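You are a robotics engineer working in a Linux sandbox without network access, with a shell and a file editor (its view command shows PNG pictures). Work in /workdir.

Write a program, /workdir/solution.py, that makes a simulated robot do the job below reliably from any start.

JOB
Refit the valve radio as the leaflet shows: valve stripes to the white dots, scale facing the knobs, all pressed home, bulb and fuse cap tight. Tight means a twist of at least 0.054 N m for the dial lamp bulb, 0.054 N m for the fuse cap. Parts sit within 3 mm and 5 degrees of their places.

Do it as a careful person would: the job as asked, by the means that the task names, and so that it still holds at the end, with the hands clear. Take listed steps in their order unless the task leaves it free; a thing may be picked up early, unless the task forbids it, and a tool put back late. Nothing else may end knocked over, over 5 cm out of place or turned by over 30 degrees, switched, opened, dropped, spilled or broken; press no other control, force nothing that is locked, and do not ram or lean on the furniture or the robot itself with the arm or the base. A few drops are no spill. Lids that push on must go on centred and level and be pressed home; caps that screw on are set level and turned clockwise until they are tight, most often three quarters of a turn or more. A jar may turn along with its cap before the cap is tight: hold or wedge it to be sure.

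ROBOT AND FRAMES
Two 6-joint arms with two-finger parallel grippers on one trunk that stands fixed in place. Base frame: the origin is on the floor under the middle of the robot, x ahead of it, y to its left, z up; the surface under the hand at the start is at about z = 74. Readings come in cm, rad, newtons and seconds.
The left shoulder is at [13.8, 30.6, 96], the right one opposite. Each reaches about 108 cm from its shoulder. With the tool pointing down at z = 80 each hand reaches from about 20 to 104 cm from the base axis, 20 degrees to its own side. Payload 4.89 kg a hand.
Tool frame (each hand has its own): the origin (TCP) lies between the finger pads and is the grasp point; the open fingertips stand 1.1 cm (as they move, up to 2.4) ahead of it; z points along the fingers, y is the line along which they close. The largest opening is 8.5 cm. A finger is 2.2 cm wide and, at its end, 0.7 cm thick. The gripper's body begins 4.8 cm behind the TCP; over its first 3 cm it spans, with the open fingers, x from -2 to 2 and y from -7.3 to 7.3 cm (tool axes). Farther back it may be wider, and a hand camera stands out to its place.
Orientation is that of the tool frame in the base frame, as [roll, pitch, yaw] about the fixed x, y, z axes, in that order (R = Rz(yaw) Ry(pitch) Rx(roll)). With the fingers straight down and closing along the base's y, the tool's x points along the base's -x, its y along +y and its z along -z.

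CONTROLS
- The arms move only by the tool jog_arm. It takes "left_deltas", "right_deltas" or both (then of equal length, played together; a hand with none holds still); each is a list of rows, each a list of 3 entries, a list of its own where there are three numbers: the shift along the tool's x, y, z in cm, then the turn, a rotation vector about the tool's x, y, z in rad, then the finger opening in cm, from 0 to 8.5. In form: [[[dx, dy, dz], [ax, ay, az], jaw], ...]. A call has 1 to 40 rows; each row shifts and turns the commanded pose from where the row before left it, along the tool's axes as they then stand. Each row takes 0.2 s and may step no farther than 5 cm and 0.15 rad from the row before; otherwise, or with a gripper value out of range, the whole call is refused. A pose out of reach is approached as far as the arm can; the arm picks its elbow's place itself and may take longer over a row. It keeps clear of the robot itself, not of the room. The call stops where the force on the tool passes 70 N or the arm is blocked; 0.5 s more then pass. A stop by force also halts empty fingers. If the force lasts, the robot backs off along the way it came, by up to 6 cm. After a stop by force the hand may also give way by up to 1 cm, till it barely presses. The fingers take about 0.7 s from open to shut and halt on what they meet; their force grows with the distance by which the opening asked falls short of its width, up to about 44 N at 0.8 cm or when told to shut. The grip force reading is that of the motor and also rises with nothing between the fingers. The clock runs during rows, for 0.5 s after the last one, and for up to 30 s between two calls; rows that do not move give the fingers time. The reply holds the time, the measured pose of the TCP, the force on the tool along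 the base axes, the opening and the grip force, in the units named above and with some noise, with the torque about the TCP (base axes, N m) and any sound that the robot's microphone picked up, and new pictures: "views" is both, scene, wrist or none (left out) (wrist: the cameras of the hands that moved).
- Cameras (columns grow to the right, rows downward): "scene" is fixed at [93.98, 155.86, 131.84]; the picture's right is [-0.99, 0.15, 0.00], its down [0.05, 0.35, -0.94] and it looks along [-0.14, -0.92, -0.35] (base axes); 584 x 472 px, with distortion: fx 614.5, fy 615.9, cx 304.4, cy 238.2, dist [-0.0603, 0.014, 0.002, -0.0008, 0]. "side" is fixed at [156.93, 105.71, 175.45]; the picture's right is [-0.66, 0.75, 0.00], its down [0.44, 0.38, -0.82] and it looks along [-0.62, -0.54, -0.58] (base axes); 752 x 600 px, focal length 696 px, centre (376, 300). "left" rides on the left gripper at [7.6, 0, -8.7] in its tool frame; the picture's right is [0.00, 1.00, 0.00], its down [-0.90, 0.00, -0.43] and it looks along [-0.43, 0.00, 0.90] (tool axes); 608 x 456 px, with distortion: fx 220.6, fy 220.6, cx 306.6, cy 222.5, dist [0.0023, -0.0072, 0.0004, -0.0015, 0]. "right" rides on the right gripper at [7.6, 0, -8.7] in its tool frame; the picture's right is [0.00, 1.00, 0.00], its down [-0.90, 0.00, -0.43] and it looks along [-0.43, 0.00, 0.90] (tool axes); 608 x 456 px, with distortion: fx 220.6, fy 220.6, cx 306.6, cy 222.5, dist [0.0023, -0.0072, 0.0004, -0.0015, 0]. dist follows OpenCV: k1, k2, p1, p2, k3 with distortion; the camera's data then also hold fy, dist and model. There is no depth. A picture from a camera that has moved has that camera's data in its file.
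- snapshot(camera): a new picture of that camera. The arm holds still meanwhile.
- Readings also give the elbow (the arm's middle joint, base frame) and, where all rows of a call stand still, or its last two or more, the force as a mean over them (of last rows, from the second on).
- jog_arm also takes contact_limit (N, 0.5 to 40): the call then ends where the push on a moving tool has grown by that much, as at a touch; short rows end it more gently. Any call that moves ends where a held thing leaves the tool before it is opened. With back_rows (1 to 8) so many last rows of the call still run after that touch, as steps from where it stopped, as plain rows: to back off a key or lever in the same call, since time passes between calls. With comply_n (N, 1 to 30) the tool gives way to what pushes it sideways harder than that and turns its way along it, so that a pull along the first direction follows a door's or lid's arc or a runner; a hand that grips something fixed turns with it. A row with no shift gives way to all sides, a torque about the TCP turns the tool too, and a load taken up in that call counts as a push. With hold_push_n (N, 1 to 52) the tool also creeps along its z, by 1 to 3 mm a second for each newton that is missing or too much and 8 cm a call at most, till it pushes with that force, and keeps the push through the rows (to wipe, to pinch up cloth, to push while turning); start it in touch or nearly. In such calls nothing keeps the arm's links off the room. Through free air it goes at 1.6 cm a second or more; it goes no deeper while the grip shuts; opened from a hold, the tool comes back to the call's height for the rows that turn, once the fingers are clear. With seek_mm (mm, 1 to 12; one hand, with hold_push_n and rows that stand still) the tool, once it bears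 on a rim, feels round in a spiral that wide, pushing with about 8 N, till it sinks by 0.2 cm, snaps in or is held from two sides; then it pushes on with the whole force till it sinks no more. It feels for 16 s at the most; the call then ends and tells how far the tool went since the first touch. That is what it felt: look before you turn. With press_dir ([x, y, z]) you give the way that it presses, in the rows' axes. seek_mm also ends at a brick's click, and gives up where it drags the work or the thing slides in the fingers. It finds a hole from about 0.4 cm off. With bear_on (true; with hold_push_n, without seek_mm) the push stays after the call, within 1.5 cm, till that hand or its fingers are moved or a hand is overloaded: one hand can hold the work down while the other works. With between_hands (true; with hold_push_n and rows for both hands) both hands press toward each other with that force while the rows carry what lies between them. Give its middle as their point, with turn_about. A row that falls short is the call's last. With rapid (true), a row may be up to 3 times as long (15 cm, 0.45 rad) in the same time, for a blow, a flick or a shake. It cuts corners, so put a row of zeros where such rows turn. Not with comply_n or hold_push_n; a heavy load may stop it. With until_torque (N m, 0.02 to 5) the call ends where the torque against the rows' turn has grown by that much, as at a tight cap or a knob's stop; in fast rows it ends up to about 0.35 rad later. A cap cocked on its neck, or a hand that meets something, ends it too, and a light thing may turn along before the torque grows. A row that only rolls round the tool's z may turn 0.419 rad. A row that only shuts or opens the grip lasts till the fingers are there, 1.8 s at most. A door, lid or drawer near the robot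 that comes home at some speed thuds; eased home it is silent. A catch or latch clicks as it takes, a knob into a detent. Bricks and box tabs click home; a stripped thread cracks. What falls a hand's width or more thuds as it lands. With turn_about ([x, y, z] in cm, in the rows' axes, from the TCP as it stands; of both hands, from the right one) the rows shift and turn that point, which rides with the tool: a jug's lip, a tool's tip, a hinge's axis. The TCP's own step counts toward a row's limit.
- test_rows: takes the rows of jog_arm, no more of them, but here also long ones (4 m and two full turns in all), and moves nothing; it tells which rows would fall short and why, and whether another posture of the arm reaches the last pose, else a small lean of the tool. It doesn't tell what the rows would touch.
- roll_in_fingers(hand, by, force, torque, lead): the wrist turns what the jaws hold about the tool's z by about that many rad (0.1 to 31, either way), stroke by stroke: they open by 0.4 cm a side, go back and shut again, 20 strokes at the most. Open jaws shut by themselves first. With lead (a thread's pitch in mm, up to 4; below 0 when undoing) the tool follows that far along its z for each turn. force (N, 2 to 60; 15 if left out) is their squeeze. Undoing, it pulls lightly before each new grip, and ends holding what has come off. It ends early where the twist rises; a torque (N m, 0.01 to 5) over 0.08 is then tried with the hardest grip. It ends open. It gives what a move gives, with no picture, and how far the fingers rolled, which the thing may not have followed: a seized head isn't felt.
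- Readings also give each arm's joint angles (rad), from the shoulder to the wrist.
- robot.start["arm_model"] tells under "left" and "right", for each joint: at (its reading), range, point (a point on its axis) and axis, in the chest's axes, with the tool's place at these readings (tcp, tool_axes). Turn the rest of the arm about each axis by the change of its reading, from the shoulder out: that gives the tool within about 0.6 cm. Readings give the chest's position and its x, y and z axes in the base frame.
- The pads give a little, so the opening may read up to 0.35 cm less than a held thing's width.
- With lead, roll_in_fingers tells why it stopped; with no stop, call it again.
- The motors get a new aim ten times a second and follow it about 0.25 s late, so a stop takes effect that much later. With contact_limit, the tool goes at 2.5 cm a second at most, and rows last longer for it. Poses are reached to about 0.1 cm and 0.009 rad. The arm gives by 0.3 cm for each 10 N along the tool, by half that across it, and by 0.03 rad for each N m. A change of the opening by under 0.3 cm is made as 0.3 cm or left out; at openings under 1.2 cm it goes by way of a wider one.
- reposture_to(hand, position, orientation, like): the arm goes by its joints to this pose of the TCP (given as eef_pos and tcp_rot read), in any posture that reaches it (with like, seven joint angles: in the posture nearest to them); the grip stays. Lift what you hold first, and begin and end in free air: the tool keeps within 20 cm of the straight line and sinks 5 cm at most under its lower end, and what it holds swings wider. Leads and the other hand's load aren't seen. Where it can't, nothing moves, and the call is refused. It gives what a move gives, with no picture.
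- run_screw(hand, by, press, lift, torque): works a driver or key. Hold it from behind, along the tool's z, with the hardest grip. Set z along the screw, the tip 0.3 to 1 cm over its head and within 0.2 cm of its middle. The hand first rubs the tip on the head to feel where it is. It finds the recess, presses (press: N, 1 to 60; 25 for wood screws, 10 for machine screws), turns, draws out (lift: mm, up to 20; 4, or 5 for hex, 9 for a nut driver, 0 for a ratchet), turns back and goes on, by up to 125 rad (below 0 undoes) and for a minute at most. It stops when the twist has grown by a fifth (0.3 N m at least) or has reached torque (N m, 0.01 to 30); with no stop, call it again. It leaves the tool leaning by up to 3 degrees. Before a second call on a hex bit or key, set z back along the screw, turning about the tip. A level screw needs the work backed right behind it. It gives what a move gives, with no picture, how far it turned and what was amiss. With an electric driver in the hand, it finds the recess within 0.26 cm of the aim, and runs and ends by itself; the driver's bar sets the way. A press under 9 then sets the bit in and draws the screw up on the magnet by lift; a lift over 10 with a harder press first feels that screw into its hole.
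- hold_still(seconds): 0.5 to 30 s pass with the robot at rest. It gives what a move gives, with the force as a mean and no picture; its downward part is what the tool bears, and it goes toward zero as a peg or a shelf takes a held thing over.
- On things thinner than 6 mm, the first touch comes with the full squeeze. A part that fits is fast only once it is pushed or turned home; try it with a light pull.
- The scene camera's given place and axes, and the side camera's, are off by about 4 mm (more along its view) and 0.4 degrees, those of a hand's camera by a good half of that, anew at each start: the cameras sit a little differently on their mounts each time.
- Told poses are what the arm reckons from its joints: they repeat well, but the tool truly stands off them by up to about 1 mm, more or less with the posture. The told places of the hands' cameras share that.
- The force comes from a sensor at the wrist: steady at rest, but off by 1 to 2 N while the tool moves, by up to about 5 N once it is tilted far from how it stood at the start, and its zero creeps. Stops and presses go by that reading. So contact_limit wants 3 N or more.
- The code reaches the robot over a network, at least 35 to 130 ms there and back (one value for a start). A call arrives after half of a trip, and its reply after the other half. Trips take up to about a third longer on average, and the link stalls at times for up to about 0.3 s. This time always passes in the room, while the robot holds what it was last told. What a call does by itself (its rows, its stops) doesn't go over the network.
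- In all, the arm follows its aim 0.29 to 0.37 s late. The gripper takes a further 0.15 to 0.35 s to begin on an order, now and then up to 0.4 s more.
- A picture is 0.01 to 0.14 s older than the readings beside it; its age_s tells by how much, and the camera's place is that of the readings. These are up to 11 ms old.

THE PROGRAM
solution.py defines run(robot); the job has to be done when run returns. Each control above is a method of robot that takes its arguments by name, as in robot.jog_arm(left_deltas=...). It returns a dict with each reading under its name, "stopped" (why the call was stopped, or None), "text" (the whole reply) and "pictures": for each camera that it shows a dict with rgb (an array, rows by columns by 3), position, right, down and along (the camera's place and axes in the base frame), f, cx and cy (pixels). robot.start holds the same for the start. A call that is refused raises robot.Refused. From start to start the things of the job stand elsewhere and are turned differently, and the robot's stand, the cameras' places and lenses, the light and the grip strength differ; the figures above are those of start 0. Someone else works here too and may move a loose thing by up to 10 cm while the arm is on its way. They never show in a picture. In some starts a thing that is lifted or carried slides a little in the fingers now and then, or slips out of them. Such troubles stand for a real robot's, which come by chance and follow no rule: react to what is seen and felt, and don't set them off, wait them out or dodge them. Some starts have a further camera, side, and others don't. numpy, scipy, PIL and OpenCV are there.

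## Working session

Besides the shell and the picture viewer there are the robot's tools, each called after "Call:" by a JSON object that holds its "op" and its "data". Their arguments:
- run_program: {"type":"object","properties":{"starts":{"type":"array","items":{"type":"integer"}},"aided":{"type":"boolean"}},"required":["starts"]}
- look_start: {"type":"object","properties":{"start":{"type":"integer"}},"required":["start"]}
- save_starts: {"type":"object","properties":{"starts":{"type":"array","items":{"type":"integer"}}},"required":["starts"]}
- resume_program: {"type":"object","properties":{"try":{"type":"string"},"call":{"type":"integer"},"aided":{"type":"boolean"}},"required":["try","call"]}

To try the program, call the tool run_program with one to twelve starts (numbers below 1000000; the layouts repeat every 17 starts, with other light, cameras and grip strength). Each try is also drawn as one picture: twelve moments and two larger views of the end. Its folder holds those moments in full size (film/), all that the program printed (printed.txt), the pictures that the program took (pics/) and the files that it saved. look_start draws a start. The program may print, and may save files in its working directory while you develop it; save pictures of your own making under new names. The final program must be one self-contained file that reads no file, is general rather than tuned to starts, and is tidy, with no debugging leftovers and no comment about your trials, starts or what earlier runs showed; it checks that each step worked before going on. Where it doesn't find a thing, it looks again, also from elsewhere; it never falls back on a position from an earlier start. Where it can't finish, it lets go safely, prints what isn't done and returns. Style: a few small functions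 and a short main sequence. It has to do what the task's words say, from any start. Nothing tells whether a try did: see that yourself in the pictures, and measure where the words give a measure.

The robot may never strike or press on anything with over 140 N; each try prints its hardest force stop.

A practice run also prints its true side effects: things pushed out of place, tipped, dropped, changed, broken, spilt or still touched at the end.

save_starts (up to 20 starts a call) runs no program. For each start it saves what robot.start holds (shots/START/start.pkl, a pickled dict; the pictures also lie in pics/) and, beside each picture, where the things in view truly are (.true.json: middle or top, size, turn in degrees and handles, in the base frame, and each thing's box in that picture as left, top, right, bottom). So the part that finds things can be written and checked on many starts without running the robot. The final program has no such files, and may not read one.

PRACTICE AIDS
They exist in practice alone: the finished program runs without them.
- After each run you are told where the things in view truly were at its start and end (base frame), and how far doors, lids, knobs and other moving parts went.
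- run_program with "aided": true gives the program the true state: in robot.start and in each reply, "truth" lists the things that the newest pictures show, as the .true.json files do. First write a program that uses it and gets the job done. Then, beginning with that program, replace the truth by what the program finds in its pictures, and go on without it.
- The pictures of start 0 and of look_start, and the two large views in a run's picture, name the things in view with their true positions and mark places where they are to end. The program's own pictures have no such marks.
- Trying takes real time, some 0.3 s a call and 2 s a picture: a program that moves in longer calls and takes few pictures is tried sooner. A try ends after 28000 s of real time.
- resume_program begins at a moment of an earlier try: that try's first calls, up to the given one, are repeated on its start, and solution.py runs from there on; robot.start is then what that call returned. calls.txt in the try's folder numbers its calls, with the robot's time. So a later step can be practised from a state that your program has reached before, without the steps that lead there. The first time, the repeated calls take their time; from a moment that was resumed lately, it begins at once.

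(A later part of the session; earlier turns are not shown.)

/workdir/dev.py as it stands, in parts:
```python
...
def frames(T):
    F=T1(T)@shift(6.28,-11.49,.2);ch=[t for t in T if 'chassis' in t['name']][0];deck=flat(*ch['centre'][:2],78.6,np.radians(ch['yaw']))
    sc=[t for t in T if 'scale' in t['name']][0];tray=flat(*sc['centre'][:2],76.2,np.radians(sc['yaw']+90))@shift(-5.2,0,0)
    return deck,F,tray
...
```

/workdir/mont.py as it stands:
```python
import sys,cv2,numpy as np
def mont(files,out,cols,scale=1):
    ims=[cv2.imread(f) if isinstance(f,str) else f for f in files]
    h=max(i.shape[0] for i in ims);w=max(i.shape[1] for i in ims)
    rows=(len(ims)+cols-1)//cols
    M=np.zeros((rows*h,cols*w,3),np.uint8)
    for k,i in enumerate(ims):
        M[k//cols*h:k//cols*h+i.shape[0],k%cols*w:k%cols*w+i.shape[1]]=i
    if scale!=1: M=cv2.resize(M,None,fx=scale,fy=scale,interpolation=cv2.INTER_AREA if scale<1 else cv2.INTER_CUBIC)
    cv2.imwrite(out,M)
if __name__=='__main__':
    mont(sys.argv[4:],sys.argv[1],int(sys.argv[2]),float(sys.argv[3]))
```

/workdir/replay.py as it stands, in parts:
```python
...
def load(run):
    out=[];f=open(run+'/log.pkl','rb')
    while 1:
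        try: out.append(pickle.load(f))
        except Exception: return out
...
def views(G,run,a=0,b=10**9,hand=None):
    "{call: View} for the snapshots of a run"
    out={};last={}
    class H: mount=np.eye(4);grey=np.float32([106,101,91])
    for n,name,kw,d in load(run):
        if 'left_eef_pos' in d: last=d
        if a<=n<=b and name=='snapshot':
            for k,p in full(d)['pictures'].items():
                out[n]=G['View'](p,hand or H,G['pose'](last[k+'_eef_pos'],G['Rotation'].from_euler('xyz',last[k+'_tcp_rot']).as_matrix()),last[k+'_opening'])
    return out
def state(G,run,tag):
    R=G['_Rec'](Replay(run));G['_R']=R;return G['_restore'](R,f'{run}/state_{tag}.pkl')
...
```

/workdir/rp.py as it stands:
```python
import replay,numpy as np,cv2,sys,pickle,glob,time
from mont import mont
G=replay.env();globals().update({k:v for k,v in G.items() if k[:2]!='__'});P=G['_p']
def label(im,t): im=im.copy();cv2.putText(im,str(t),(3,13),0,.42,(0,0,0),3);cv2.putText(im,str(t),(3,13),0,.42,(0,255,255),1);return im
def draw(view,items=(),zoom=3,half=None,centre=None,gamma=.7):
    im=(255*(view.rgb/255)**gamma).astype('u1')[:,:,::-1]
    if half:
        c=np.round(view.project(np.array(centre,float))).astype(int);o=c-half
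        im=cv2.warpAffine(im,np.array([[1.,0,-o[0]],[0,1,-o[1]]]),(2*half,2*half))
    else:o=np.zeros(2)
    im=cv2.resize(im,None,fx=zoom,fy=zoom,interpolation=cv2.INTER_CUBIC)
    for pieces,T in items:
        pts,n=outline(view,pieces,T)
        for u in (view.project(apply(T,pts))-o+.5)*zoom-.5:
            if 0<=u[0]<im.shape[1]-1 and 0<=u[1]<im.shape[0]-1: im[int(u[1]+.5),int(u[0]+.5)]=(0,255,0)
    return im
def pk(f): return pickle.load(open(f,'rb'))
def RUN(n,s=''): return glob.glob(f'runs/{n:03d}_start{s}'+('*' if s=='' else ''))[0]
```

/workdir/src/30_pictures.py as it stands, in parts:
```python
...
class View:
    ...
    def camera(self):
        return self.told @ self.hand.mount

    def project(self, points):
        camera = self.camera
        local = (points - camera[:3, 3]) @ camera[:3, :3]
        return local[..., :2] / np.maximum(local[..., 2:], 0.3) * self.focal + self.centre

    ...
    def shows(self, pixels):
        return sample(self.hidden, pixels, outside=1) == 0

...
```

Call:
{"op": "run_program", "data": {"starts": [17,18,19,20,21,22,23,24,25], "aided": true}}

```text
start 17: the program ran to its end; ended at 151 s after 71 calls; force stops 0; side effects: none; picture: runs/025_start17/film.png
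truly, at the start (base frame, cm): radio chassis middle [76.9, 24.9, 78.8], turned -135.0 degrees; mains fuse middle [48.6, 8.9, 76.4], turned -129.0 degrees; tuning scale middle [48.6, 1.0, 81.2], turned 141.0 degrees; rectifier valve middle [106.0, 39.9, 75.5], turned -136.0 degrees; output valve middle [71.3, 51.6, 75.5], turned 35.0 degrees; detector valve middle [61.1, 39.4, 75.4], turned 161.0 degrees; amplifier valve middle [109.9, 31.8, 75.4], turned 77.0 degrees; mixer valve middle [83.6, 45.5, 75.4], turned -130.0 degrees; square coil can middle [104.2, 56.1, 75.5], turned 137.0 degrees; square coil can middle [73.5, 57.3, 75.5], turned 85.0 degrees; smoothing capacitor middle [95.5, 65.3, 75.5], turned 46.0 degrees; voltage plug middle [83.8, 65.4, 75.0], turned -153.0 degrees; telescopic aerial middle [106.3, 47.6, 80.1], turned -45.0 degrees; round screening can middle [64.7, 2.6, 79.5], turned -129.0 degrees; round screening can middle [60.8, -2.2, 79.5], turned -129.0 degrees; control knob middle [59.9, 6.2, 77.1], turned -129.0 degrees
truly, at the end (base frame, cm): radio chassis middle [76.9, 24.9, 78.8], turned -135.0 degrees; mains fuse middle [48.6, 8.9, 76.4], turned -129.0 degrees; tuning scale middle [48.6, 1.0, 81.2], turned 141.0 degrees; rectifier valve middle [106.0, 39.9, 75.5], turned -136.0 degrees; output valve middle [71.3, 51.6, 75.5], turned 35.0 degrees; detector valve middle [61.1, 39.4, 75.4], turned 161.0 degrees; amplifier valve middle [109.9, 31.8, 75.4], turned 77.0 degrees; mixer valve middle [83.6, 45.5, 75.4], turned -130.0 degrees; square coil can middle [104.2, 56.1, 75.5], turned 137.0 degrees; square coil can middle [73.5, 57.3, 75.5], turned 85.0 degrees; smoothing capacitor middle [95.5, 65.3, 75.5], turned 46.0 degrees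; voltage plug middle [83.8, 65.4, 75.0], turned -153.0 degrees; telescopic aerial middle [106.3, 47.6, 80.1], turned -45.0 degrees; round screening can middle [64.7, 2.6, 79.5], turned -129.0 degrees; round screening can middle [60.8, -2.2, 79.5], turned -129.0 degrees; control knob middle [59.9, 6.2, 77.1], turned -129.0 degrees
calls 71 time 150.7 cpu 38

start 18: the program ran to its end; ended at 151 s after 71 calls; force stops 0; side effects: none; picture: runs/025_start18/film.png
truly, at the start (base frame, cm): radio chassis middle [73.4, 28.5, 78.8], turned -135.0 degrees; mains fuse middle [47.1, 11.7, 76.4], turned -151.0 degrees; tuning scale middle [44.2, 4.4, 81.2], turned 119.0 degrees; rectifier valve middle [108.3, 49.3, 75.5], turned 77.0 degrees; output valve middle [74.0, 51.8, 75.5], turned -99.0 degrees; detector valve middle [74.3, 62.4, 77.6], turned 167.0 degrees; amplifier valve middle [101.1, 38.0, 75.4], turned -45.0 degrees; mixer valve middle [104.4, 45.6, 77.6], turned -106.0 degrees; square coil can middle [102.1, 58.7, 75.5], turned 131.0 degrees; square coil can middle [57.2, 33.0, 75.5], turned -163.0 degrees; smoothing capacitor middle [70.7, 58.4, 75.5], turned -106.0 degrees; voltage plug middle [67.5, 48.6, 75.0], turned 126.0 degrees; telescopic aerial middle [102.7, 51.1, 80.1], turned -45.0 degrees; round screening can middle [59.7, -0.1, 79.5], turned -151.0 degrees; round screening can middle [54.3, -3.1, 79.5], turned -151.0 degrees; control knob middle [56.6, 5.0, 77.1], turned -151.0 degrees
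truly, at the end (base frame, cm): radio chassis middle [73.4, 28.5, 78.8], turned -135.0 degrees; mains fuse middle [47.1, 11.7, 76.4], turned -151.0 degrees; tuning scale middle [44.2, 4.4, 81.2], turned 119.0 degrees; rectifier valve middle [108.3, 49.3, 75.5], turned 77.0 degrees; output valve middle [74.0, 51.8, 75.5], turned -99.0 degrees; detector valve middle [74.3, 62.4, 77.6], turned 167.0 degrees; amplifier valve middle [103.3, 32.0, 75.4], turned 7.0 degrees; mixer valve middle [104.4, 45.6, 77.6], turned -106.0 degrees; square coil can middle [102.1, 58.7, 75.5], turned 131.0 degrees; square coil can middle [57.2, 33.0, 75.5], turned -163.0 degrees; smoothing capacitor middle [70.7, 58.4, 75.5], turned -106.0 degrees; voltage plug middle [67.5, 48.6, 75.0], turned 126.0 degrees; telescopic aerial middle [102.7, 51.1, 80.1], turned -45.0 degrees; round screening can middle [59.7, -0.1, 79.5], turned -151.0 degrees; round screening can middle [54.3, -3.1, 79.5], turned -151.0 degrees; control knob middle [56.6, 5.0, 77.1], turned -151.0 degrees
calls 71 time 151.2 cpu 39

start 19: the program ran to its end; ended at 156 s after 71 calls; force stops 0; side effects: none; picture: runs/025_start19/film.png
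truly, at the start (base frame, cm): radio chassis middle [73.4, 28.5, 78.8], turned -135.0 degrees; mains fuse middle [40.5, 15.7, 76.4], turned -140.0 degrees; tuning scale middle [38.9, 7.9, 81.2], turned 130.0 degrees; rectifier valve middle [98.3, 46.7, 79.6], turned -45.0 degrees; output valve middle [68.8, 56.1, 75.5], turned -23.0 degrees; detector valve middle [72.5, 50.3, 75.4], turned 98.0 degrees; amplifier valve middle [88.8, 71.7, 75.4], turned -156.0 degrees; mixer valve middle [95.2, 36.7, 75.4], turned 144.0 degrees; square coil can middle [92.1, 61.7, 78.5], turned -45.0 degrees; square coil can middle [77.9, 67.6, 75.5], turned 109.0 degrees; smoothing capacitor middle [108.1, 46.1, 75.5], turned -3.0 degrees; voltage plug middle [69.7, 44.3, 75.0], turned -61.0 degrees; telescopic aerial middle [102.7, 51.1, 80.1], turned -45.0 degrees; round screening can middle [55.0, 6.3, 79.5], turned -140.0 degrees; round screening can middle [50.2, 2.3, 79.5], turned -140.0 degrees; control knob middle [51.0, 10.8, 77.1], turned -140.0 degrees
truly, at the end (base frame, cm): radio chassis middle [73.4, 28.5, 78.8], turned -135.0 degrees; mains fuse middle [40.5, 15.7, 76.4], turned -140.0 degrees; tuning scale middle [38.9, 7.9, 81.2], turned 130.0 degrees; rectifier valve middle [98.3, 46.7, 79.6], turned -45.0 degrees; output valve middle [68.8, 56.1, 75.5], turned -23.0 degrees; detector valve middle [72.5, 50.3, 75.4], turned 98.0 degrees; amplifier valve middle [88.8, 71.7, 75.4], turned -156.0 degrees; mixer valve middle [95.2, 36.7, 75.4], turned 144.0 degrees; square coil can middle [92.1, 61.7, 78.5], turned -45.0 degrees; square coil can middle [77.9, 67.6, 75.5], turned 109.0 degrees; smoothing capacitor middle [108.1, 46.1, 75.5], turned -3.0 degrees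; voltage plug middle [69.7, 44.3, 75.0], turned -61.0 degrees; telescopic aerial middle [102.7, 51.1, 80.1], turned -45.0 degrees; round screening can middle [55.0, 6.3, 79.5], turned -140.0 degrees; round screening can middle [50.2, 2.3, 79.5], turned -140.0 degrees; control knob middle [51.0, 10.8, 77.1], turned -140.0 degrees
calls 71 time 156.0 cpu 37

start 20: the program ran to its end; ended at 146 s after 71 calls; force stops 0; side effects: none; picture: runs/025_start20/film.png
truly, at the start (base frame, cm): radio chassis middle [76.9, 32.0, 78.8], turned -135.0 degrees; mains fuse middle [48.7, 20.8, 76.4], turned -139.0 degrees; tuning scale middle [47.3, 13.0, 81.2], turned 131.0 degrees; rectifier valve middle [100.8, 38.8, 75.5], turned 158.0 degrees; output valve middle [76.8, 54.6, 75.5], turned 45.0 degrees; detector valve middle [82.8, 73.2, 75.4], turned 100.0 degrees; amplifier valve middle [65.4, 54.9, 75.4], turned 56.0 degrees; mixer valve middle [69.1, 46.2, 75.4], turned 26.0 degrees; square coil can middle [96.1, 66.3, 78.5], turned -46.0 degrees; square coil can middle [107.2, 47.2, 75.5], turned 46.0 degrees; smoothing capacitor middle [70.0, 57.6, 75.5], turned 14.0 degrees; voltage plug middle [78.3, 67.4, 75.0], turned 25.0 degrees; telescopic aerial middle [106.5, 55.5, 80.1], turned -46.0 degrees; round screening can middle [63.4, 11.7, 79.5], turned -139.0 degrees; round screening can middle [58.7, 7.6, 79.5], turned -139.0 degrees; control knob middle [59.3, 16.1, 77.1], turned -139.0 degrees
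truly, at the end (base frame, cm): radio chassis middle [76.9, 32.0, 78.8], turned -135.0 degrees; mains fuse middle [48.7, 20.8, 76.4], turned -139.0 degrees; tuning scale middle [47.3, 13.0, 81.2], turned 131.0 degrees; rectifier valve middle [100.8, 38.8, 75.5], turned 158.0 degrees; output valve middle [76.8, 54.6, 75.5], turned 45.0 degrees; detector valve middle [82.8, 73.2, 75.4], turned 100.0 degrees; amplifier valve middle [65.4, 54.9, 75.4], turned 56.0 degrees; mixer valve middle [69.1, 46.2, 75.4], turned 26.0 degrees; square coil can middle [96.1, 66.3, 78.5], turned -46.0 degrees; square coil can middle [107.2, 47.2, 75.5], turned 46.0 degrees; smoothing capacitor middle [70.0, 57.6, 75.5], turned 14.0 degrees; voltage plug middle [78.3, 67.4, 75.0], turned 25.0 degrees; telescopic aerial middle [106.5, 55.5, 80.1], turned -46.0 degrees; round screening can middle [63.4, 11.7, 79.5], turned -139.0 degrees; round screening can middle [58.7, 7.6, 79.5], turned -139.0 degrees; control knob middle [59.3, 16.1, 77.1], turned -139.0 degrees
calls 71 time 145.8 cpu 39

start 21: the program ran to its end; ended at 147 s after 71 calls; force stops 0; side effects: none; picture: runs/025_start21/film.png
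truly, at the start (base frame, cm): radio chassis middle [73.7, 29.3, 78.8], turned 38.0 degrees; mains fuse middle [42.6, 14.9, 76.4], turned -131.0 degrees; tuning scale middle [42.4, 6.9, 81.2], turned 139.0 degrees; rectifier valve middle [104.3, 42.8, 75.5], turned -165.0 degrees; output valve middle [90.3, 70.5, 75.5], turned 136.0 degrees; detector valve middle [88.5, 47.5, 78.7], turned -45.0 degrees; amplifier valve middle [69.1, 56.8, 75.4], turned 104.0 degrees; mixer valve middle [107.3, 48.1, 75.4], turned 117.0 degrees; square coil can middle [97.4, 37.8, 75.5], turned -129.0 degrees; square coil can middle [62.4, 47.4, 75.5], turned 12.0 degrees; smoothing capacitor middle [72.9, 46.1, 75.6], turned 103.0 degrees; voltage plug middle [74.3, 63.8, 75.4], turned 21.0 degrees; telescopic aerial middle [102.7, 51.1, 80.1], turned -45.0 degrees; round screening can middle [58.5, 8.1, 79.5], turned -131.0 degrees; round screening can middle [54.5, 3.4, 79.5], turned -131.0 degrees; control knob middle [53.8, 11.9, 77.1], turned -131.0 degrees
truly, at the end (base frame, cm): radio chassis middle [73.7, 29.3, 78.8], turned 38.0 degrees; mains fuse middle [42.6, 14.9, 76.4], turned -131.0 degrees; tuning scale middle [42.4, 6.9, 81.2], turned 139.0 degrees; rectifier valve middle [104.3, 42.8, 75.5], turned -165.0 degrees; output valve middle [90.3, 70.5, 75.5], turned 136.0 degrees; detector valve middle [88.5, 47.5, 78.7], turned -45.0 degrees; amplifier valve middle [69.1, 56.8, 75.4], turned 104.0 degrees; mixer valve middle [107.3, 48.1, 75.4], turned 117.0 degrees; square coil can middle [97.4, 37.8, 75.5], turned -129.0 degrees; square coil can middle [62.4, 47.4, 75.5], turned 12.0 degrees; smoothing capacitor middle [72.9, 46.1, 75.6], turned 103.0 degrees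; voltage plug middle [74.3, 63.8, 75.4], turned 21.0 degrees; telescopic aerial middle [102.7, 51.1, 80.1], turned -45.0 degrees; round screening can middle [58.5, 8.1, 79.5], turned -131.0 degrees; round screening can middle [54.5, 3.4, 79.5], turned -131.0 degrees; control knob middle [53.8, 11.9, 77.1], turned -131.0 degrees
calls 71 time 147.0 cpu 37

start 22: the program ran to its end; ended at 148 s after 71 calls; force stops 0; side effects: none; picture: runs/025_start22/film.png
truly, at the start (base frame, cm): radio chassis middle [72.0, -36.8, 78.8], turned 180.0 degrees; mains fuse middle [42.0, -22.3, 76.4], turned 179.0 degrees; tuning scale middle [35.7, -27.2, 81.2], turned 89.0 degrees; rectifier valve middle [103.1, -12.6, 75.5], turned 175.0 degrees; output valve middle [90.9, -18.7, 75.5], turned 78.0 degrees; detector valve middle [82.0, -18.9, 75.4], turned -38.0 degrees; amplifier valve middle [80.9, -50.8, 75.4], turned 48.0 degrees; mixer valve middle [90.3, -12.6, 75.4], turned 118.0 degrees; square coil can middle [103.3, -48.8, 75.5], turned -24.0 degrees; square coil can middle [83.6, -13.6, 75.5], turned 56.0 degrees; smoothing capacitor middle [70.8, -14.5, 75.5], turned -66.0 degrees; voltage plug middle [111.0, -47.5, 75.0], turned 72.0 degrees; telescopic aerial middle [107.9, -42.6, 80.1], turned -91.0 degrees; round screening can middle [46.9, -38.8, 79.5], turned 179.0 degrees; round screening can middle [40.7, -38.7, 79.5], turned 179.0 degrees; control knob middle [46.8, -32.8, 77.1], turned 179.0 degrees
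truly, at the end (base frame, cm): radio chassis middle [72.0, -36.8, 78.8], turned 180.0 degrees; mains fuse middle [42.0, -22.3, 76.4], turned 179.0 degrees; tuning scale middle [35.7, -27.2, 81.2], turned 89.0 degrees; rectifier valve middle [103.1, -12.6, 75.5], turned 175.0 degrees; output valve middle [90.9, -18.7, 75.5], turned 78.0 degrees; detector valve middle [82.0, -18.9, 75.4], turned -38.0 degrees; amplifier valve middle [80.9, -50.8, 75.4], turned 48.0 degrees; mixer valve middle [90.3, -12.6, 75.4], turned 118.0 degrees; square coil can middle [103.3, -48.8, 75.5], turned -24.0 degrees; square coil can middle [83.6, -13.6, 75.5], turned 56.0 degrees; smoothing capacitor middle [70.8, -14.5, 75.5], turned -66.0 degrees; voltage plug middle [111.0, -47.5, 75.0], turned 72.0 degrees; telescopic aerial middle [107.9, -42.6, 80.1], turned -91.0 degrees; round screening can middle [46.9, -38.8, 79.5], turned 179.0 degrees; round screening can middle [40.7, -38.7, 79.5], turned 179.0 degrees; control knob middle [46.8, -32.8, 77.1], turned 179.0 degrees
calls 71 time 147.8 cpu 38

start 23: the program ran to its end; ended at 150 s after 71 calls; force stops 0; side effects: none; picture: runs/025_start23/film.png
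truly, at the start (base frame, cm): radio chassis middle [73.4, 28.5, 78.8], turned -135.0 degrees; mains fuse middle [45.0, 14.6, 76.4], turned -136.0 degrees; tuning scale middle [44.1, 6.7, 81.2], turned 134.0 degrees; rectifier valve middle [107.9, 53.1, 75.5], turned 129.0 degrees; output valve middle [97.4, 56.4, 79.3], turned -45.0 degrees; detector valve middle [104.8, 43.0, 75.4], turned 121.0 degrees; amplifier valve middle [102.5, 36.5, 75.4], turned -6.0 degrees; mixer valve middle [89.6, 71.1, 75.4], turned -150.0 degrees; square coil can middle [75.9, 51.9, 75.5], turned 116.0 degrees; square coil can middle [77.0, 65.0, 75.5], turned 44.0 degrees; smoothing capacitor middle [64.0, 48.7, 75.5], turned -87.0 degrees; voltage plug middle [86.9, 42.4, 75.0], turned -62.0 degrees; telescopic aerial middle [102.7, 51.1, 80.1], turned -45.0 degrees; round screening can middle [60.3, 6.4, 79.5], turned -136.0 degrees; round screening can middle [55.8, 2.1, 79.5], turned -136.0 degrees; control knob middle [56.0, 10.6, 77.1], turned -136.0 degrees
truly, at the end (base frame, cm): radio chassis middle [73.4, 28.5, 78.8], turned -135.0 degrees; mains fuse middle [45.0, 14.6, 76.4], turned -136.0 degrees; tuning scale middle [44.1, 6.7, 81.2], turned 134.0 degrees; rectifier valve middle [107.9, 53.1, 75.5], turned 129.0 degrees; output valve middle [97.4, 56.4, 79.3], turned -45.0 degrees; detector valve middle [104.8, 43.0, 75.4], turned 121.0 degrees; amplifier valve middle [102.5, 36.5, 75.4], turned -6.0 degrees; mixer valve middle [89.6, 71.1, 75.4], turned -150.0 degrees; square coil can middle [75.9, 51.9, 75.5], turned 116.0 degrees; square coil can middle [77.0, 65.0, 75.5], turned 44.0 degrees; smoothing capacitor middle [64.0, 48.7, 75.5], turned -87.0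 degrees; voltage plug middle [86.9, 42.4, 75.0], turned -62.0 degrees; telescopic aerial middle [102.4, 52.8, 80.1], turned -44.0 degrees; round screening can middle [60.3, 6.4, 79.5], turned -136.0 degrees; round screening can middle [55.8, 2.1, 79.5], turned -136.0 degrees; control knob middle [56.0, 10.6, 77.1], turned -136.0 degrees
calls 71 time 149.6 cpu 39

start 24: the program ran to its end; ended at 147 s after 71 calls; force stops 0; side effects: none; picture: runs/025_start24/film.png
truly, at the start (base frame, cm): radio chassis middle [64.9, 35.4, 78.8], turned 135.0 degrees; mains fuse middle [47.0, 20.4, 76.4], turned -141.0 degrees; tuning scale middle [45.3, 12.6, 81.2], turned 129.0 degrees; rectifier valve middle [103.8, 49.3, 75.5], turned -128.0 degrees; output valve middle [83.3, 47.7, 75.5], turned 108.0 degrees; detector valve middle [82.1, 40.9, 75.4], turned -14.0 degrees; amplifier valve middle [107.6, 60.5, 75.4], turned -168.0 degrees; mixer valve middle [69.1, 56.3, 75.4], turned 173.0 degrees; square coil can middle [97.5, 42.1, 75.5], turned 95.0 degrees; square coil can middle [109.0, 54.1, 75.5], turned 87.0 degrees; smoothing capacitor middle [75.3, 57.6, 75.5], turned 38.0 degrees; voltage plug middle [98.7, 69.0, 75.0], turned -135.0 degrees; telescopic aerial middle [102.7, 58.2, 80.1], turned -45.0 degrees; round screening can middle [61.4, 10.9, 79.5], turned -141.0 degrees; round screening can middle [56.5, 6.9, 79.5], turned -141.0 degrees; control knob middle [57.5, 15.4, 77.1], turned -141.0 degrees
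truly, at the end (base frame, cm): radio chassis middle [64.9, 35.4, 78.8], turned 135.0 degrees; mains fuse middle [47.0, 20.4, 76.4], turned -141.0 degrees; tuning scale middle [45.3, 12.6, 81.2], turned 129.0 degrees; rectifier valve middle [103.8, 49.3, 75.5], turned -128.0 degrees; output valve middle [83.3, 47.7, 75.5], turned 108.0 degrees; detector valve middle [82.1, 40.9, 75.4], turned -14.0 degrees; amplifier valve middle [107.6, 60.5, 75.4], turned -168.0 degrees; mixer valve middle [69.1, 56.3, 75.4], turned 173.0 degrees; square coil can middle [97.5, 42.1, 75.5], turned 95.0 degrees; square coil can middle [109.0, 54.1, 75.5], turned 87.0 degrees; smoothing capacitor middle [75.3, 57.6, 75.5], turned 38.0 degrees; voltage plug middle [98.7, 69.0, 75.0], turned -135.0 degrees; telescopic aerial middle [102.7, 58.2, 80.1], turned -45.0 degrees; round screening can middle [61.4, 10.9, 79.5], turned -141.0 degrees; round screening can middle [56.5, 6.9, 79.5], turned -141.0 degrees; control knob middle [57.5, 15.4, 77.1], turned -141.0 degrees
calls 71 time 146.8 cpu 34

start 25: the program ran to its end; ended at 151 s after 71 calls; force stops 0; side effects: none; picture: runs/025_start25/film.png
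truly, at the start (base frame, cm): radio chassis middle [73.4, 28.5, 78.8], turned -135.0 degrees; mains fuse middle [45.3, 11.6, 76.4], turned -149.0 degrees; tuning scale middle [42.6, 4.1, 81.2], turned 121.0 degrees; rectifier valve middle [74.6, 64.1, 75.5], turned -138.0 degrees; output valve middle [67.7, 47.7, 75.5], turned 72.0 degrees; detector valve middle [88.5, 47.5, 78.7], turned -45.0 degrees; amplifier valve middle [108.2, 44.8, 75.4], turned 63.0 degrees; mixer valve middle [102.3, 58.0, 75.4], turned 49.0 degrees; square coil can middle [73.0, 53.7, 75.5], turned -170.0 degrees; square coil can middle [97.4, 32.2, 75.5], turned 55.0 degrees; smoothing capacitor middle [101.4, 36.6, 75.5], turned -18.0 degrees; voltage plug middle [66.1, 53.0, 75.0], turned 109.0 degrees; telescopic aerial middle [102.7, 51.1, 80.1], turned -45.0 degrees; round screening can middle [58.3, 0.2, 79.5], turned -149.0 degrees; round screening can middle [53.0, -3.0, 79.5], turned -149.0 degrees; control knob middle [55.1, 5.3, 77.1], turned -149.0 degrees
truly, at the end (base frame, cm): radio chassis middle [73.4, 28.5, 78.8], turned -135.0 degrees; mains fuse middle [45.3, 11.6, 76.4], turned -149.0 degrees; tuning scale middle [42.6, 4.1, 81.2], turned 121.0 degrees; rectifier valve middle [74.6, 64.1, 75.5], turned -138.0 degrees; output valve middle [67.7, 47.7, 75.5], turned 72.0 degrees; detector valve middle [88.5, 47.5, 78.7], turned -45.0 degrees; amplifier valve middle [108.2, 44.8, 75.4], turned 63.0 degrees; mixer valve middle [102.3, 58.0, 75.4], turned 49.0 degrees; square coil can middle [73.0, 53.7, 75.5], turned -170.0 degrees; square coil can middle [97.4, 32.2, 75.5], turned 55.0 degrees; smoothing capacitor middle [101.4, 36.6, 75.5], turned -18.0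 degrees; voltage plug middle [66.1, 53.0, 75.0], turned 109.0 degrees; telescopic aerial middle [102.7, 51.1, 80.1], turned -45.0 degrees; round screening can middle [58.3, 0.2, 79.5], turned -149.0 degrees; round screening can middle [53.0, -3.0, 79.5], turned -149.0 degrees; control knob middle [55.1, 5.3, 77.1], turned -149.0 degrees
calls 71 time 150.6 cpu 38
```

Call:
{"op": "run_program", "data": {"starts": [26,27,28,29,30,31,32,33], "aided": true}}

```text
start 26: the program ran to its end; ended at 144 s after 71 calls; force stops 0; side effects: none; picture: runs/026_start26/film.png
truly, at the start (base frame, cm): radio chassis middle [69.9, -32.9, 78.8], turned 94.0 degrees; mains fuse middle [40.8, -24.5, 76.4], turned -176.0 degrees; tuning scale middle [35.0, -30.0, 81.2], turned 94.0 degrees; rectifier valve middle [102.5, -41.5, 79.6], turned -90.0 degrees; output valve middle [110.6, -48.4, 75.5], turned -25.0 degrees; detector valve middle [85.5, -41.4, 75.4], turned -122.0 degrees; amplifier valve middle [102.8, -34.3, 78.7], turned 57.0 degrees; mixer valve middle [102.0, -53.7, 75.4], turned 101.0 degrees; square coil can middle [91.5, -12.3, 75.5], turned -35.0 degrees; square coil can middle [87.7, -49.6, 75.5], turned -106.0 degrees; smoothing capacitor middle [91.1, -42.8, 75.5], turned -117.0 degrees; voltage plug middle [89.5, -23.9, 75.0], turned 22.0 degrees; telescopic aerial middle [108.8, -41.5, 80.1], turned -90.0 degrees; round screening can middle [47.2, -40.6, 79.5], turned -176.0 degrees; round screening can middle [41.0, -41.1, 79.5], turned -176.0 degrees; control knob middle [46.5, -34.6, 77.1], turned -176.0 degrees
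truly, at the end (base frame, cm): radio chassis middle [69.9, -32.9, 78.8], turned 94.0 degrees; mains fuse middle [40.8, -24.5, 76.4], turned -176.0 degrees; tuning scale middle [35.0, -30.0, 81.2], turned 94.0 degrees; rectifier valve middle [102.5, -41.5, 79.6], turned -90.0 degrees; output valve middle [110.6, -48.4, 75.5], turned -25.0 degrees; detector valve middle [85.5, -41.4, 75.4], turned -122.0 degrees; amplifier valve middle [102.8, -34.3, 78.7], turned 57.0 degrees; mixer valve middle [102.0, -53.7, 75.4], turned 101.0 degrees; square coil can middle [91.5, -12.3, 75.5], turned -35.0 degrees; square coil can middle [87.7, -49.6, 75.5], turned -106.0 degrees; smoothing capacitor middle [91.1, -42.8, 75.5], turned -117.0 degrees; voltage plug middle [89.5, -23.9, 75.0], turned 22.0 degrees; telescopic aerial middle [108.8, -41.5, 80.1], turned -90.0 degrees; round screening can middle [47.2, -40.6, 79.5], turned -176.0 degrees; round screening can middle [41.0, -41.1, 79.5], turned -176.0 degrees; control knob middle [46.5, -34.6, 77.1], turned -176.0 degrees
calls 71 time 143.8 cpu 32

start 27: the program ran to its end; ended at 145 s after 71 calls; force stops 0; side effects: none; picture: runs/026_start27/film.png
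truly, at the start (base frame, cm): radio chassis middle [76.9, 24.9, 78.8], turned -135.0 degrees; mains fuse middle [53.4, 2.8, 76.4], turned -142.0 degrees; tuning scale middle [51.5, -4.9, 81.2], turned 128.0 degrees; rectifier valve middle [95.2, 22.6, 75.5], turned -134.0 degrees; output valve middle [101.0, 52.9, 79.3], turned -45.0 degrees; detector valve middle [103.7, 56.2, 75.4], turned -127.0 degrees; amplifier valve middle [101.6, 35.5, 75.4], turned 118.0 degrees; mixer valve middle [75.4, 45.4, 75.4], turned 70.0 degrees; square coil can middle [72.0, 54.6, 75.5], turned 133.0 degrees; square coil can middle [83.8, 65.5, 75.5], turned -122.0 degrees; smoothing capacitor middle [110.9, 41.0, 75.5], turned -35.0 degrees; voltage plug middle [57.4, 39.2, 75.0], turned -70.0 degrees; telescopic aerial middle [106.3, 47.6, 80.1], turned -45.0 degrees; round screening can middle [67.6, -7.1, 79.5], turned -142.0 degrees; round screening can middle [62.6, -10.9, 79.5], turned -142.0 degrees; control knob middle [63.7, -2.4, 77.1], turned -142.0 degrees
truly, at the end (base frame, cm): radio chassis middle [76.9, 24.9, 78.8], turned -135.0 degrees; mains fuse middle [53.4, 2.8, 76.4], turned -142.0 degrees; tuning scale middle [51.5, -4.9, 81.2], turned 128.0 degrees; rectifier valve middle [95.2, 22.6, 75.5], turned -134.0 degrees; output valve middle [101.0, 52.9, 79.3], turned -45.0 degrees; detector valve middle [103.7, 56.2, 75.4], turned -127.0 degrees; amplifier valve middle [101.6, 35.5, 75.4], turned 118.0 degrees; mixer valve middle [75.4, 45.4, 75.4], turned 70.0 degrees; square coil can middle [72.0, 54.6, 75.5], turned 133.0 degrees; square coil can middle [83.8, 65.5, 75.5], turned -122.0 degrees; smoothing capacitor middle [110.9, 41.0, 75.5],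 turned -35.0 degrees; voltage plug middle [57.4, 39.2, 75.0], turned -70.0 degrees; telescopic aerial middle [106.3, 47.6, 80.1], turned -45.0 degrees; round screening can middle [67.6, -7.1, 79.5], turned -142.0 degrees; round screening can middle [62.6, -10.9, 79.5], turned -142.0 degrees; control knob middle [63.7, -2.4, 77.1], turned -142.0 degrees
calls 71 time 144.5 cpu 34

start 28: the program ran to its end; ended at 144 s after 71 calls; force stops 0; side effects: none; picture: runs/026_start28/film.png
truly, at the start (base frame, cm): radio chassis middle [70.5, 24.3, 78.8], turned -58.0 degrees; mains fuse middle [46.8, 11.5, 76.4], turned -132.0 degrees; tuning scale middle [46.4, 3.6, 81.2], turned 138.0 degrees; rectifier valve middle [111.0, 42.5, 75.5], turned -166.0 degrees; output valve middle [87.5, 37.0, 75.5], turned 22.0 degrees; detector valve middle [93.6, 33.7, 75.4], turned -98.0 degrees; amplifier valve middle [92.5, 68.4, 75.4], turned 43.0 degrees; mixer valve middle [103.8, 35.4, 75.4], turned 109.0 degrees; square coil can middle [104.8, 56.0, 75.5], turned 132.0 degrees; square coil can middle [97.1, 27.6, 75.5], turned 176.0 degrees; smoothing capacitor middle [83.6, 40.5, 75.5], turned 157.0 degrees; voltage plug middle [72.6, 50.3, 75.0], turned 117.0 degrees; telescopic aerial middle [106.3, 47.6, 80.1], turned -45.0 degrees; round screening can middle [62.6, 4.4, 79.5], turned -132.0 degrees; round screening can middle [58.5, -0.2, 79.5], turned -132.0 degrees; control knob middle [58.0, 8.3, 77.1], turned -132.0 degrees
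truly, at the end (base frame, cm): radio chassis middle [70.5, 24.3, 78.8], turned -58.0 degrees; mains fuse middle [46.8, 11.5, 76.4], turned -132.0 degrees; tuning scale middle [46.4, 3.6, 81.2], turned 138.0 degrees; rectifier valve middle [111.0, 42.5, 75.5], turned -166.0 degrees; output valve middle [87.5, 37.0, 75.5], turned 22.0 degrees; detector valve middle [93.6, 33.7, 75.4], turned -98.0 degrees; amplifier valve middle [92.5, 68.4, 75.4], turned 43.0 degrees; mixer valve middle [103.8, 35.4, 75.4], turned 109.0 degrees; square coil can middle [104.8, 56.0, 75.5], turned 132.0 degrees; square coil can middle [97.1, 27.6, 75.5], turned 176.0 degrees; smoothing capacitor middle [83.6, 40.5, 75.5], turned 157.0 degrees; voltage plug middle [72.6, 50.3, 75.0], turned 117.0 degrees; telescopic aerial middle [106.3, 47.6, 80.1], turned -45.0 degrees; round screening can middle [62.6, 4.4, 79.5], turned -132.0 degrees; round screening can middle [58.5, -0.2, 79.5], turned -132.0 degrees; control knob middle [58.0, 8.3, 77.1], turned -132.0 degrees
calls 71 time 143.8 cpu 36

start 29: the program ran to its end; ended at 141 s after 71 calls; force stops 0; side effects: none; picture: runs/026_start29/film.png
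truly, at the start (base frame, cm): radio chassis middle [73.4, 28.5, 78.8], turned -135.0 degrees; mains fuse middle [41.6, 16.6, 76.4], turned -132.0 degrees; tuning scale middle [41.2, 8.7, 81.2], turned 138.0 degrees; rectifier valve middle [102.2, 40.1, 75.5], turned -172.0 degrees; output valve middle [107.4, 53.1, 75.5], turned -45.0 degrees; detector valve middle [82.9, 52.8, 78.7], turned 164.0 degrees; amplifier valve middle [97.2, 34.8, 75.4], turned 26.0 degrees; mixer valve middle [72.3, 57.0, 75.4], turned -141.0 degrees; square coil can middle [73.3, 49.1, 75.5], turned 47.0 degrees; square coil can middle [76.7, 66.0, 75.5], turned -137.0 degrees; smoothing capacitor middle [87.7, 57.3, 78.6], turned -45.0 degrees; voltage plug middle [92.3, 61.6, 76.8], turned -71.0 degrees; telescopic aerial middle [102.7, 51.2, 80.1], turned -45.0 degrees; round screening can middle [57.4, 9.6, 79.5], turned -132.0 degrees; round screening can middle [53.2, 4.9, 79.5], turned -132.0 degrees; control knob middle [52.7, 13.4, 77.1], turned -132.0 degrees
truly, at the end (base frame, cm): radio chassis middle [73.4, 28.5, 78.8], turned -135.0 degrees; mains fuse middle [41.6, 16.6, 76.4], turned -132.0 degrees; tuning scale middle [41.2, 8.7, 81.2], turned 138.0 degrees; rectifier valve middle [102.2, 40.1, 75.5], turned -172.0 degrees; output valve middle [107.4, 53.1, 75.5], turned -45.0 degrees; detector valve middle [82.9, 52.8, 78.7], turned 164.0 degrees; amplifier valve middle [97.2, 34.8, 75.4], turned 26.0 degrees; mixer valve middle [72.3, 57.0, 75.4], turned -141.0 degrees; square coil can middle [73.3, 49.1, 75.5], turned 47.0 degrees; square coil can middle [76.7, 66.0, 75.5], turned -137.0 degrees; smoothing capacitor middle [87.7, 57.3, 78.6], turned -45.0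 degrees; voltage plug middle [92.3, 61.6, 76.8], turned -71.0 degrees; telescopic aerial middle [102.7, 51.2, 80.1], turned -45.0 degrees; round screening can middle [57.4, 9.6, 79.5], turned -132.0 degrees; round screening can middle [53.2, 4.9, 79.5], turned -132.0 degrees; control knob middle [52.7, 13.4, 77.1], turned -132.0 degrees
calls 71 time 141.4 cpu 34

start 30: the program ran to its end; ended at 142 s after 71 calls; force stops 0; side effects: none; picture: runs/026_start30/film.png
truly, at the start (base frame, cm): radio chassis middle [73.4, 28.5, 78.8], turned -135.0 degrees; mains fuse middle [47.5, 6.8, 76.4], turned -127.0 degrees; tuning scale middle [47.7, -1.2, 81.2], turned 143.0 degrees; rectifier valve middle [98.3, 46.7, 79.6], turned -45.0 degrees; output valve middle [78.0, 66.8, 75.5], turned 35.0 degrees; detector valve middle [106.5, 47.3, 75.4], turned -57.0 degrees; amplifier valve middle [101.8, 39.2, 75.4], turned -70.0 degrees; mixer valve middle [111.8, 48.8, 75.4], turned -44.0 degrees; square coil can middle [101.9, 59.6, 75.5], turned -40.0 degrees; square coil can middle [72.1, 57.0, 75.5], turned -45.0 degrees; smoothing capacitor middle [67.0, 46.3, 75.5], turned 30.0 degrees; voltage plug middle [70.0, 52.8, 75.0], turned 160.0 degrees; telescopic aerial middle [102.7, 51.1, 80.1], turned -45.0 degrees; round screening can middle [63.7, 0.9, 79.5], turned -127.0 degrees; round screening can middle [60.0, -4.1, 79.5], turned -127.0 degrees; control knob middle [58.8, 4.4, 77.1], turned -127.0 degrees
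truly, at the end (base frame, cm): radio chassis middle [73.4, 28.5, 78.8], turned -135.0 degrees; mains fuse middle [47.5, 6.8, 76.4], turned -127.0 degrees; tuning scale middle [47.7, -1.2, 81.2], turned 143.0 degrees; rectifier valve middle [98.3, 46.7, 79.6], turned -45.0 degrees; output valve middle [78.0, 66.8, 75.5], turned 35.0 degrees; detector valve middle [106.5, 47.3, 75.4], turned -57.0 degrees; amplifier valve middle [101.8, 39.2, 75.4], turned -70.0 degrees; mixer valve middle [111.8, 48.8, 75.4], turned -44.0 degrees; square coil can middle [101.9, 59.6, 75.5], turned -40.0 degrees; square coil can middle [72.1, 57.0, 75.5], turned -45.0 degrees; smoothing capacitor middle [67.0, 46.3, 75.5], turned 30.0 degrees; voltage plug middle [70.0, 52.8, 75.0], turned 160.0 degrees; telescopic aerial middle [102.7, 51.1, 80.1], turned -45.0 degrees; round screening can middle [63.7, 0.9, 79.5], turned -127.0 degrees; round screening can middle [60.0, -4.1, 79.5], turned -127.0 degrees; control knob middle [58.8, 4.4, 77.1], turned -127.0 degrees
calls 71 time 141.8 cpu 35

start 31: the program ran to its end; ended at 139 s after 71 calls; force stops 0; side effects: none; picture: runs/026_start31/film.png
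truly, at the start (base frame, cm): radio chassis middle [73.4, 28.5, 78.8], turned -135.0 degrees; mains fuse middle [40.4, 15.7, 76.4], turned -135.0 degrees; tuning scale middle [39.6, 7.8, 81.2], turned 135.0 degrees; rectifier valve middle [100.6, 39.8, 75.5], turned 33.0 degrees; output valve middle [101.9, 58.0, 75.5], turned 136.0 degrees; detector valve middle [74.2, 54.4, 75.4], turned -174.0 degrees; amplifier valve middle [81.5, 48.5, 75.4], turned 54.0 degrees; mixer valve middle [106.5, 45.7, 75.4], turned 111.0 degrees; square coil can middle [66.1, 52.4, 75.5], turned -64.0 degrees; square coil can middle [72.0, 47.1, 75.5], turned -134.0 degrees; smoothing capacitor middle [63.6, 46.7, 75.5], turned 84.0 degrees; voltage plug middle [96.0, 31.6, 75.0], turned 180.0 degrees; telescopic aerial middle [102.7, 51.2, 80.1], turned -45.0 degrees; round screening can middle [55.7, 7.8, 79.5], turned -135.0 degrees; round screening can middle [51.4, 3.3, 79.5], turned -135.0 degrees; control knob middle [51.3, 11.9, 77.1], turned -135.0 degrees
truly, at the end (base frame, cm): radio chassis middle [73.4, 28.5, 78.8], turned -135.0 degrees; mains fuse middle [40.4, 15.7, 76.4], turned -135.0 degrees; tuning scale middle [39.6, 7.8, 81.2], turned 135.0 degrees; rectifier valve middle [100.6, 39.8, 75.5], turned 33.0 degrees; output valve middle [101.9, 58.0, 75.5], turned 136.0 degrees; detector valve middle [74.2, 54.4, 75.4], turned -174.0 degrees; amplifier valve middle [81.5, 48.5, 75.4], turned 54.0 degrees; mixer valve middle [106.5, 45.7, 75.4], turned 111.0 degrees; square coil can middle [66.1, 52.4, 75.5], turned -64.0 degrees; square coil can middle [72.0, 47.1, 75.5], turned -134.0 degrees; smoothing capacitor middle [63.6, 46.7, 75.5], turned 84.0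 degrees; voltage plug middle [96.0, 31.6, 75.0], turned 180.0 degrees; telescopic aerial middle [99.9, 55.4, 77.2], turned 40.0 degrees; round screening can middle [55.7, 7.8, 79.5], turned -135.0 degrees; round screening can middle [51.4, 3.3, 79.5], turned -135.0 degrees; control knob middle [51.3, 11.9, 77.1], turned -135.0 degrees
calls 71 time 139.3 cpu 34

start 32: the program ran to its end; ended at 140 s after 71 calls; force stops 0; side effects: none; picture: runs/026_start32/film.png
truly, at the start (base frame, cm): radio chassis middle [76.9, 24.9, 78.8], turned -135.0 degrees; mains fuse middle [50.1, 12.9, 76.4], turned -138.0 degrees; tuning scale middle [48.9, 5.0, 81.2], turned 132.0 degrees; rectifier valve middle [105.0, 26.5, 75.5], turned 155.0 degrees; output valve middle [70.8, 41.4, 75.5], turned -174.0 degrees; detector valve middle [73.9, 47.5, 75.4], turned -143.0 degrees; amplifier valve middle [95.1, 38.8, 78.7], turned -46.0 degrees; mixer valve middle [94.3, 48.6, 78.7], turned -46.0 degrees; square coil can middle [96.0, 62.9, 75.5], turned 126.0 degrees; square coil can middle [72.4, 56.8, 75.5], turned -7.0 degrees; smoothing capacitor middle [111.3, 40.5, 75.5], turned 41.0 degrees; voltage plug middle [63.9, 33.3, 75.0], turned 173.0 degrees; telescopic aerial middle [104.1, 47.6, 80.1], turned -46.0 degrees; round screening can middle [65.0, 4.1, 79.5], turned -138.0 degrees; round screening can middle [60.4, 0.0, 79.5], turned -138.0 degrees; control knob middle [60.9, 8.4, 77.1], turned -138.0 degrees
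truly, at the end (base frame, cm): radio chassis middle [76.9, 24.9, 78.8], turned -135.0 degrees; mains fuse middle [50.1, 12.9, 76.4], turned -138.0 degrees; tuning scale middle [48.9, 5.0, 81.2], turned 132.0 degrees; rectifier valve middle [105.0, 26.5, 75.5], turned 155.0 degrees; output valve middle [70.8, 41.4, 75.5], turned -174.0 degrees; detector valve middle [73.9, 47.5, 75.4], turned -143.0 degrees; amplifier valve middle [95.1, 38.8, 78.7], turned -46.0 degrees; mixer valve middle [94.3, 48.6, 78.7], turned -46.0 degrees; square coil can middle [96.0, 62.9, 75.5], turned 126.0 degrees; square coil can middle [72.4, 56.8, 75.5], turned -7.0 degrees; smoothing capacitor middle [111.3, 40.5, 75.5], turned 41.0 degrees; voltage plug middle [63.9, 33.3, 75.0], turned 173.0 degrees; telescopic aerial middle [104.1, 47.6, 80.1], turned -46.0 degrees; round screening can middle [65.0, 4.1, 79.5], turned -138.0 degrees; round screening can middle [60.4, 0.0, 79.5], turned -138.0 degrees; control knob middle [60.9, 8.4, 77.1], turned -138.0 degrees
calls 71 time 139.4 cpu 31

start 33: the program ran to its end; ended at 155 s after 71 calls; force stops 0; side effects: none; picture: runs/026_start33/film.png
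truly, at the start (base frame, cm): radio chassis middle [73.4, 28.5, 78.8], turned -135.0 degrees; mains fuse middle [41.9, 13.3, 76.4], turned -130.0 degrees; tuning scale middle [41.6, 5.3, 81.2], turned 140.0 degrees; rectifier valve middle [98.8, 37.6, 75.5], turned 129.0 degrees; output valve middle [69.5, 59.0, 75.5], turned 73.0 degrees; detector valve middle [76.8, 52.7, 75.4], turned 51.0 degrees; amplifier valve middle [112.0, 48.7, 75.4], turned 124.0 degrees; mixer valve middle [65.3, 54.5, 75.4], turned 170.0 degrees; square coil can middle [75.1, 67.2, 75.5], turned 27.0 degrees; square coil can middle [81.9, 72.8, 75.5], turned 145.0 degrees; smoothing capacitor middle [107.0, 42.4, 75.5], turned 66.0 degrees; voltage plug middle [57.9, 45.0, 75.0], turned 98.0 degrees; telescopic aerial middle [102.3, 52.3, 80.1], turned -47.0 degrees; round screening can middle [57.8, 6.5, 79.5], turned -130.0 degrees; round screening can middle [53.7, 1.8, 79.5], turned -130.0 degrees; control knob middle [53.1, 10.2, 77.1], turned -130.0 degrees
truly, at the end (base frame, cm): radio chassis middle [73.4, 28.5, 78.8], turned -135.0 degrees; mains fuse middle [41.9, 13.3, 76.4], turned -130.0 degrees; tuning scale middle [41.6, 5.3, 81.2], turned 140.0 degrees; rectifier valve middle [98.8, 37.6, 75.5], turned 129.0 degrees; output valve middle [69.5, 59.0, 75.5], turned 73.0 degrees; detector valve middle [76.8, 52.7, 75.4], turned 51.0 degrees; amplifier valve middle [112.0, 48.7, 75.4], turned 124.0 degrees; mixer valve middle [65.3, 54.5, 75.4], turned 170.0 degrees; square coil can middle [75.1, 67.2, 75.5], turned 27.0 degrees; square coil can middle [81.9, 72.8, 75.5], turned 145.0 degrees; smoothing capacitor middle [107.0, 42.4, 75.5], turned 66.0 degrees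; voltage plug middle [57.9, 45.0, 75.0], turned 98.0 degrees; telescopic aerial middle [102.3, 52.3, 80.1], turned -47.0 degrees; round screening can middle [57.8, 6.5, 79.5], turned -130.0 degrees; round screening can middle [53.7, 1.8, 79.5], turned -130.0 degrees; control knob middle [53.1, 10.2, 77.1], turned -130.0 degrees
calls 71 time 155.3 cpu 36
```

```bash
cd /workdir && cat > a1.py <<'E'
from rp import *
ims=[]
for r,s in ((25,23),(26,31)):
    run=RUN(r,s);b=replay.state(G,run,'end')
    print(P(b.parts[0].T),b.parts[0].rating,P(b.frames['rack']))
    prev=None;last=None
    for n,name,kw,d in replay.load(run):
        if 'left_eef_pos' in d: last=d
        for t in d.get('truth') or []:
            if 'aerial' in t['name'] and (prev is None or np.linalg.norm(np.subtract(t['centre'],prev))>.2):
                print(s,n,name,t,last['left_eef_pos'],last['left_wrist_force']);prev=t['centre']
    V=replay.views(G,run,42,80,b.hand);c=np.array([102,52,78.])
    good=[(n,v) for n,v in V.items() if v.shows(v.project(c[None]))[0] and np.linalg.norm(v.camera[:3,3]-c)<32]
    ims+=[label(draw(v,zoom=2,half=75,centre=c,gamma=1),(s,n)) for n,v in good[:2]+good[-3:]]
mont(ims,'v/a.png',5)
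E
python a1.py
```

```text
(131.00 84.97 74.75 ax60 el0) 0.4823410531490697 (90.11 54.77 76.40 up yaw-135 tilt0.0)
23 0 start {'name': 'telescopic aerial', 'centre': [102.7, 51.1, 80.1], 'size': [1.6, 1.6, 10.1], 'yaw': -45.0, 'tilt': 0, 'foot_top_z': [75.1, 85.2]} [41.51, 49.64, 103.89] [0.0, 0.0, 0.0]
23 46 jog_arm {'name': 'telescopic aerial', 'centre': [102.4, 52.8, 80.1], 'size': [1.6, 1.6, 10.1], 'yaw': -44.0, 'tilt': 23, 'foot_top_z': [75.0, 85.2]} [88.15, 56.12, 82.91] [-1.6, -0.1, 1.0]
(131.10 84.88 74.75 ax59 el0) 0.5347099727217083 (90.19 54.81 76.40 up yaw-135 tilt0.0)
31 0 start {'name': 'telescopic aerial', 'centre': [102.7, 51.2, 80.1], 'size': [1.6, 1.6, 10.1], 'yaw': -45.0, 'tilt': 0, 'foot_top_z': [75.1, 85.2]} [43.75, 42.89, 101.81] [0.0, 0.0, 0.0]
31 46 jog_arm {'name': 'telescopic aerial', 'centre': [99.9, 55.4, 77.2], 'size': [1.6, 1.6, 10.1], 'yaw': 40.0, 'tilt': 92, 'foot_top_z': [76.0, 78.3]} [97.71, 58.56, 82.72] [0.2, 1.1, 0.4]
```

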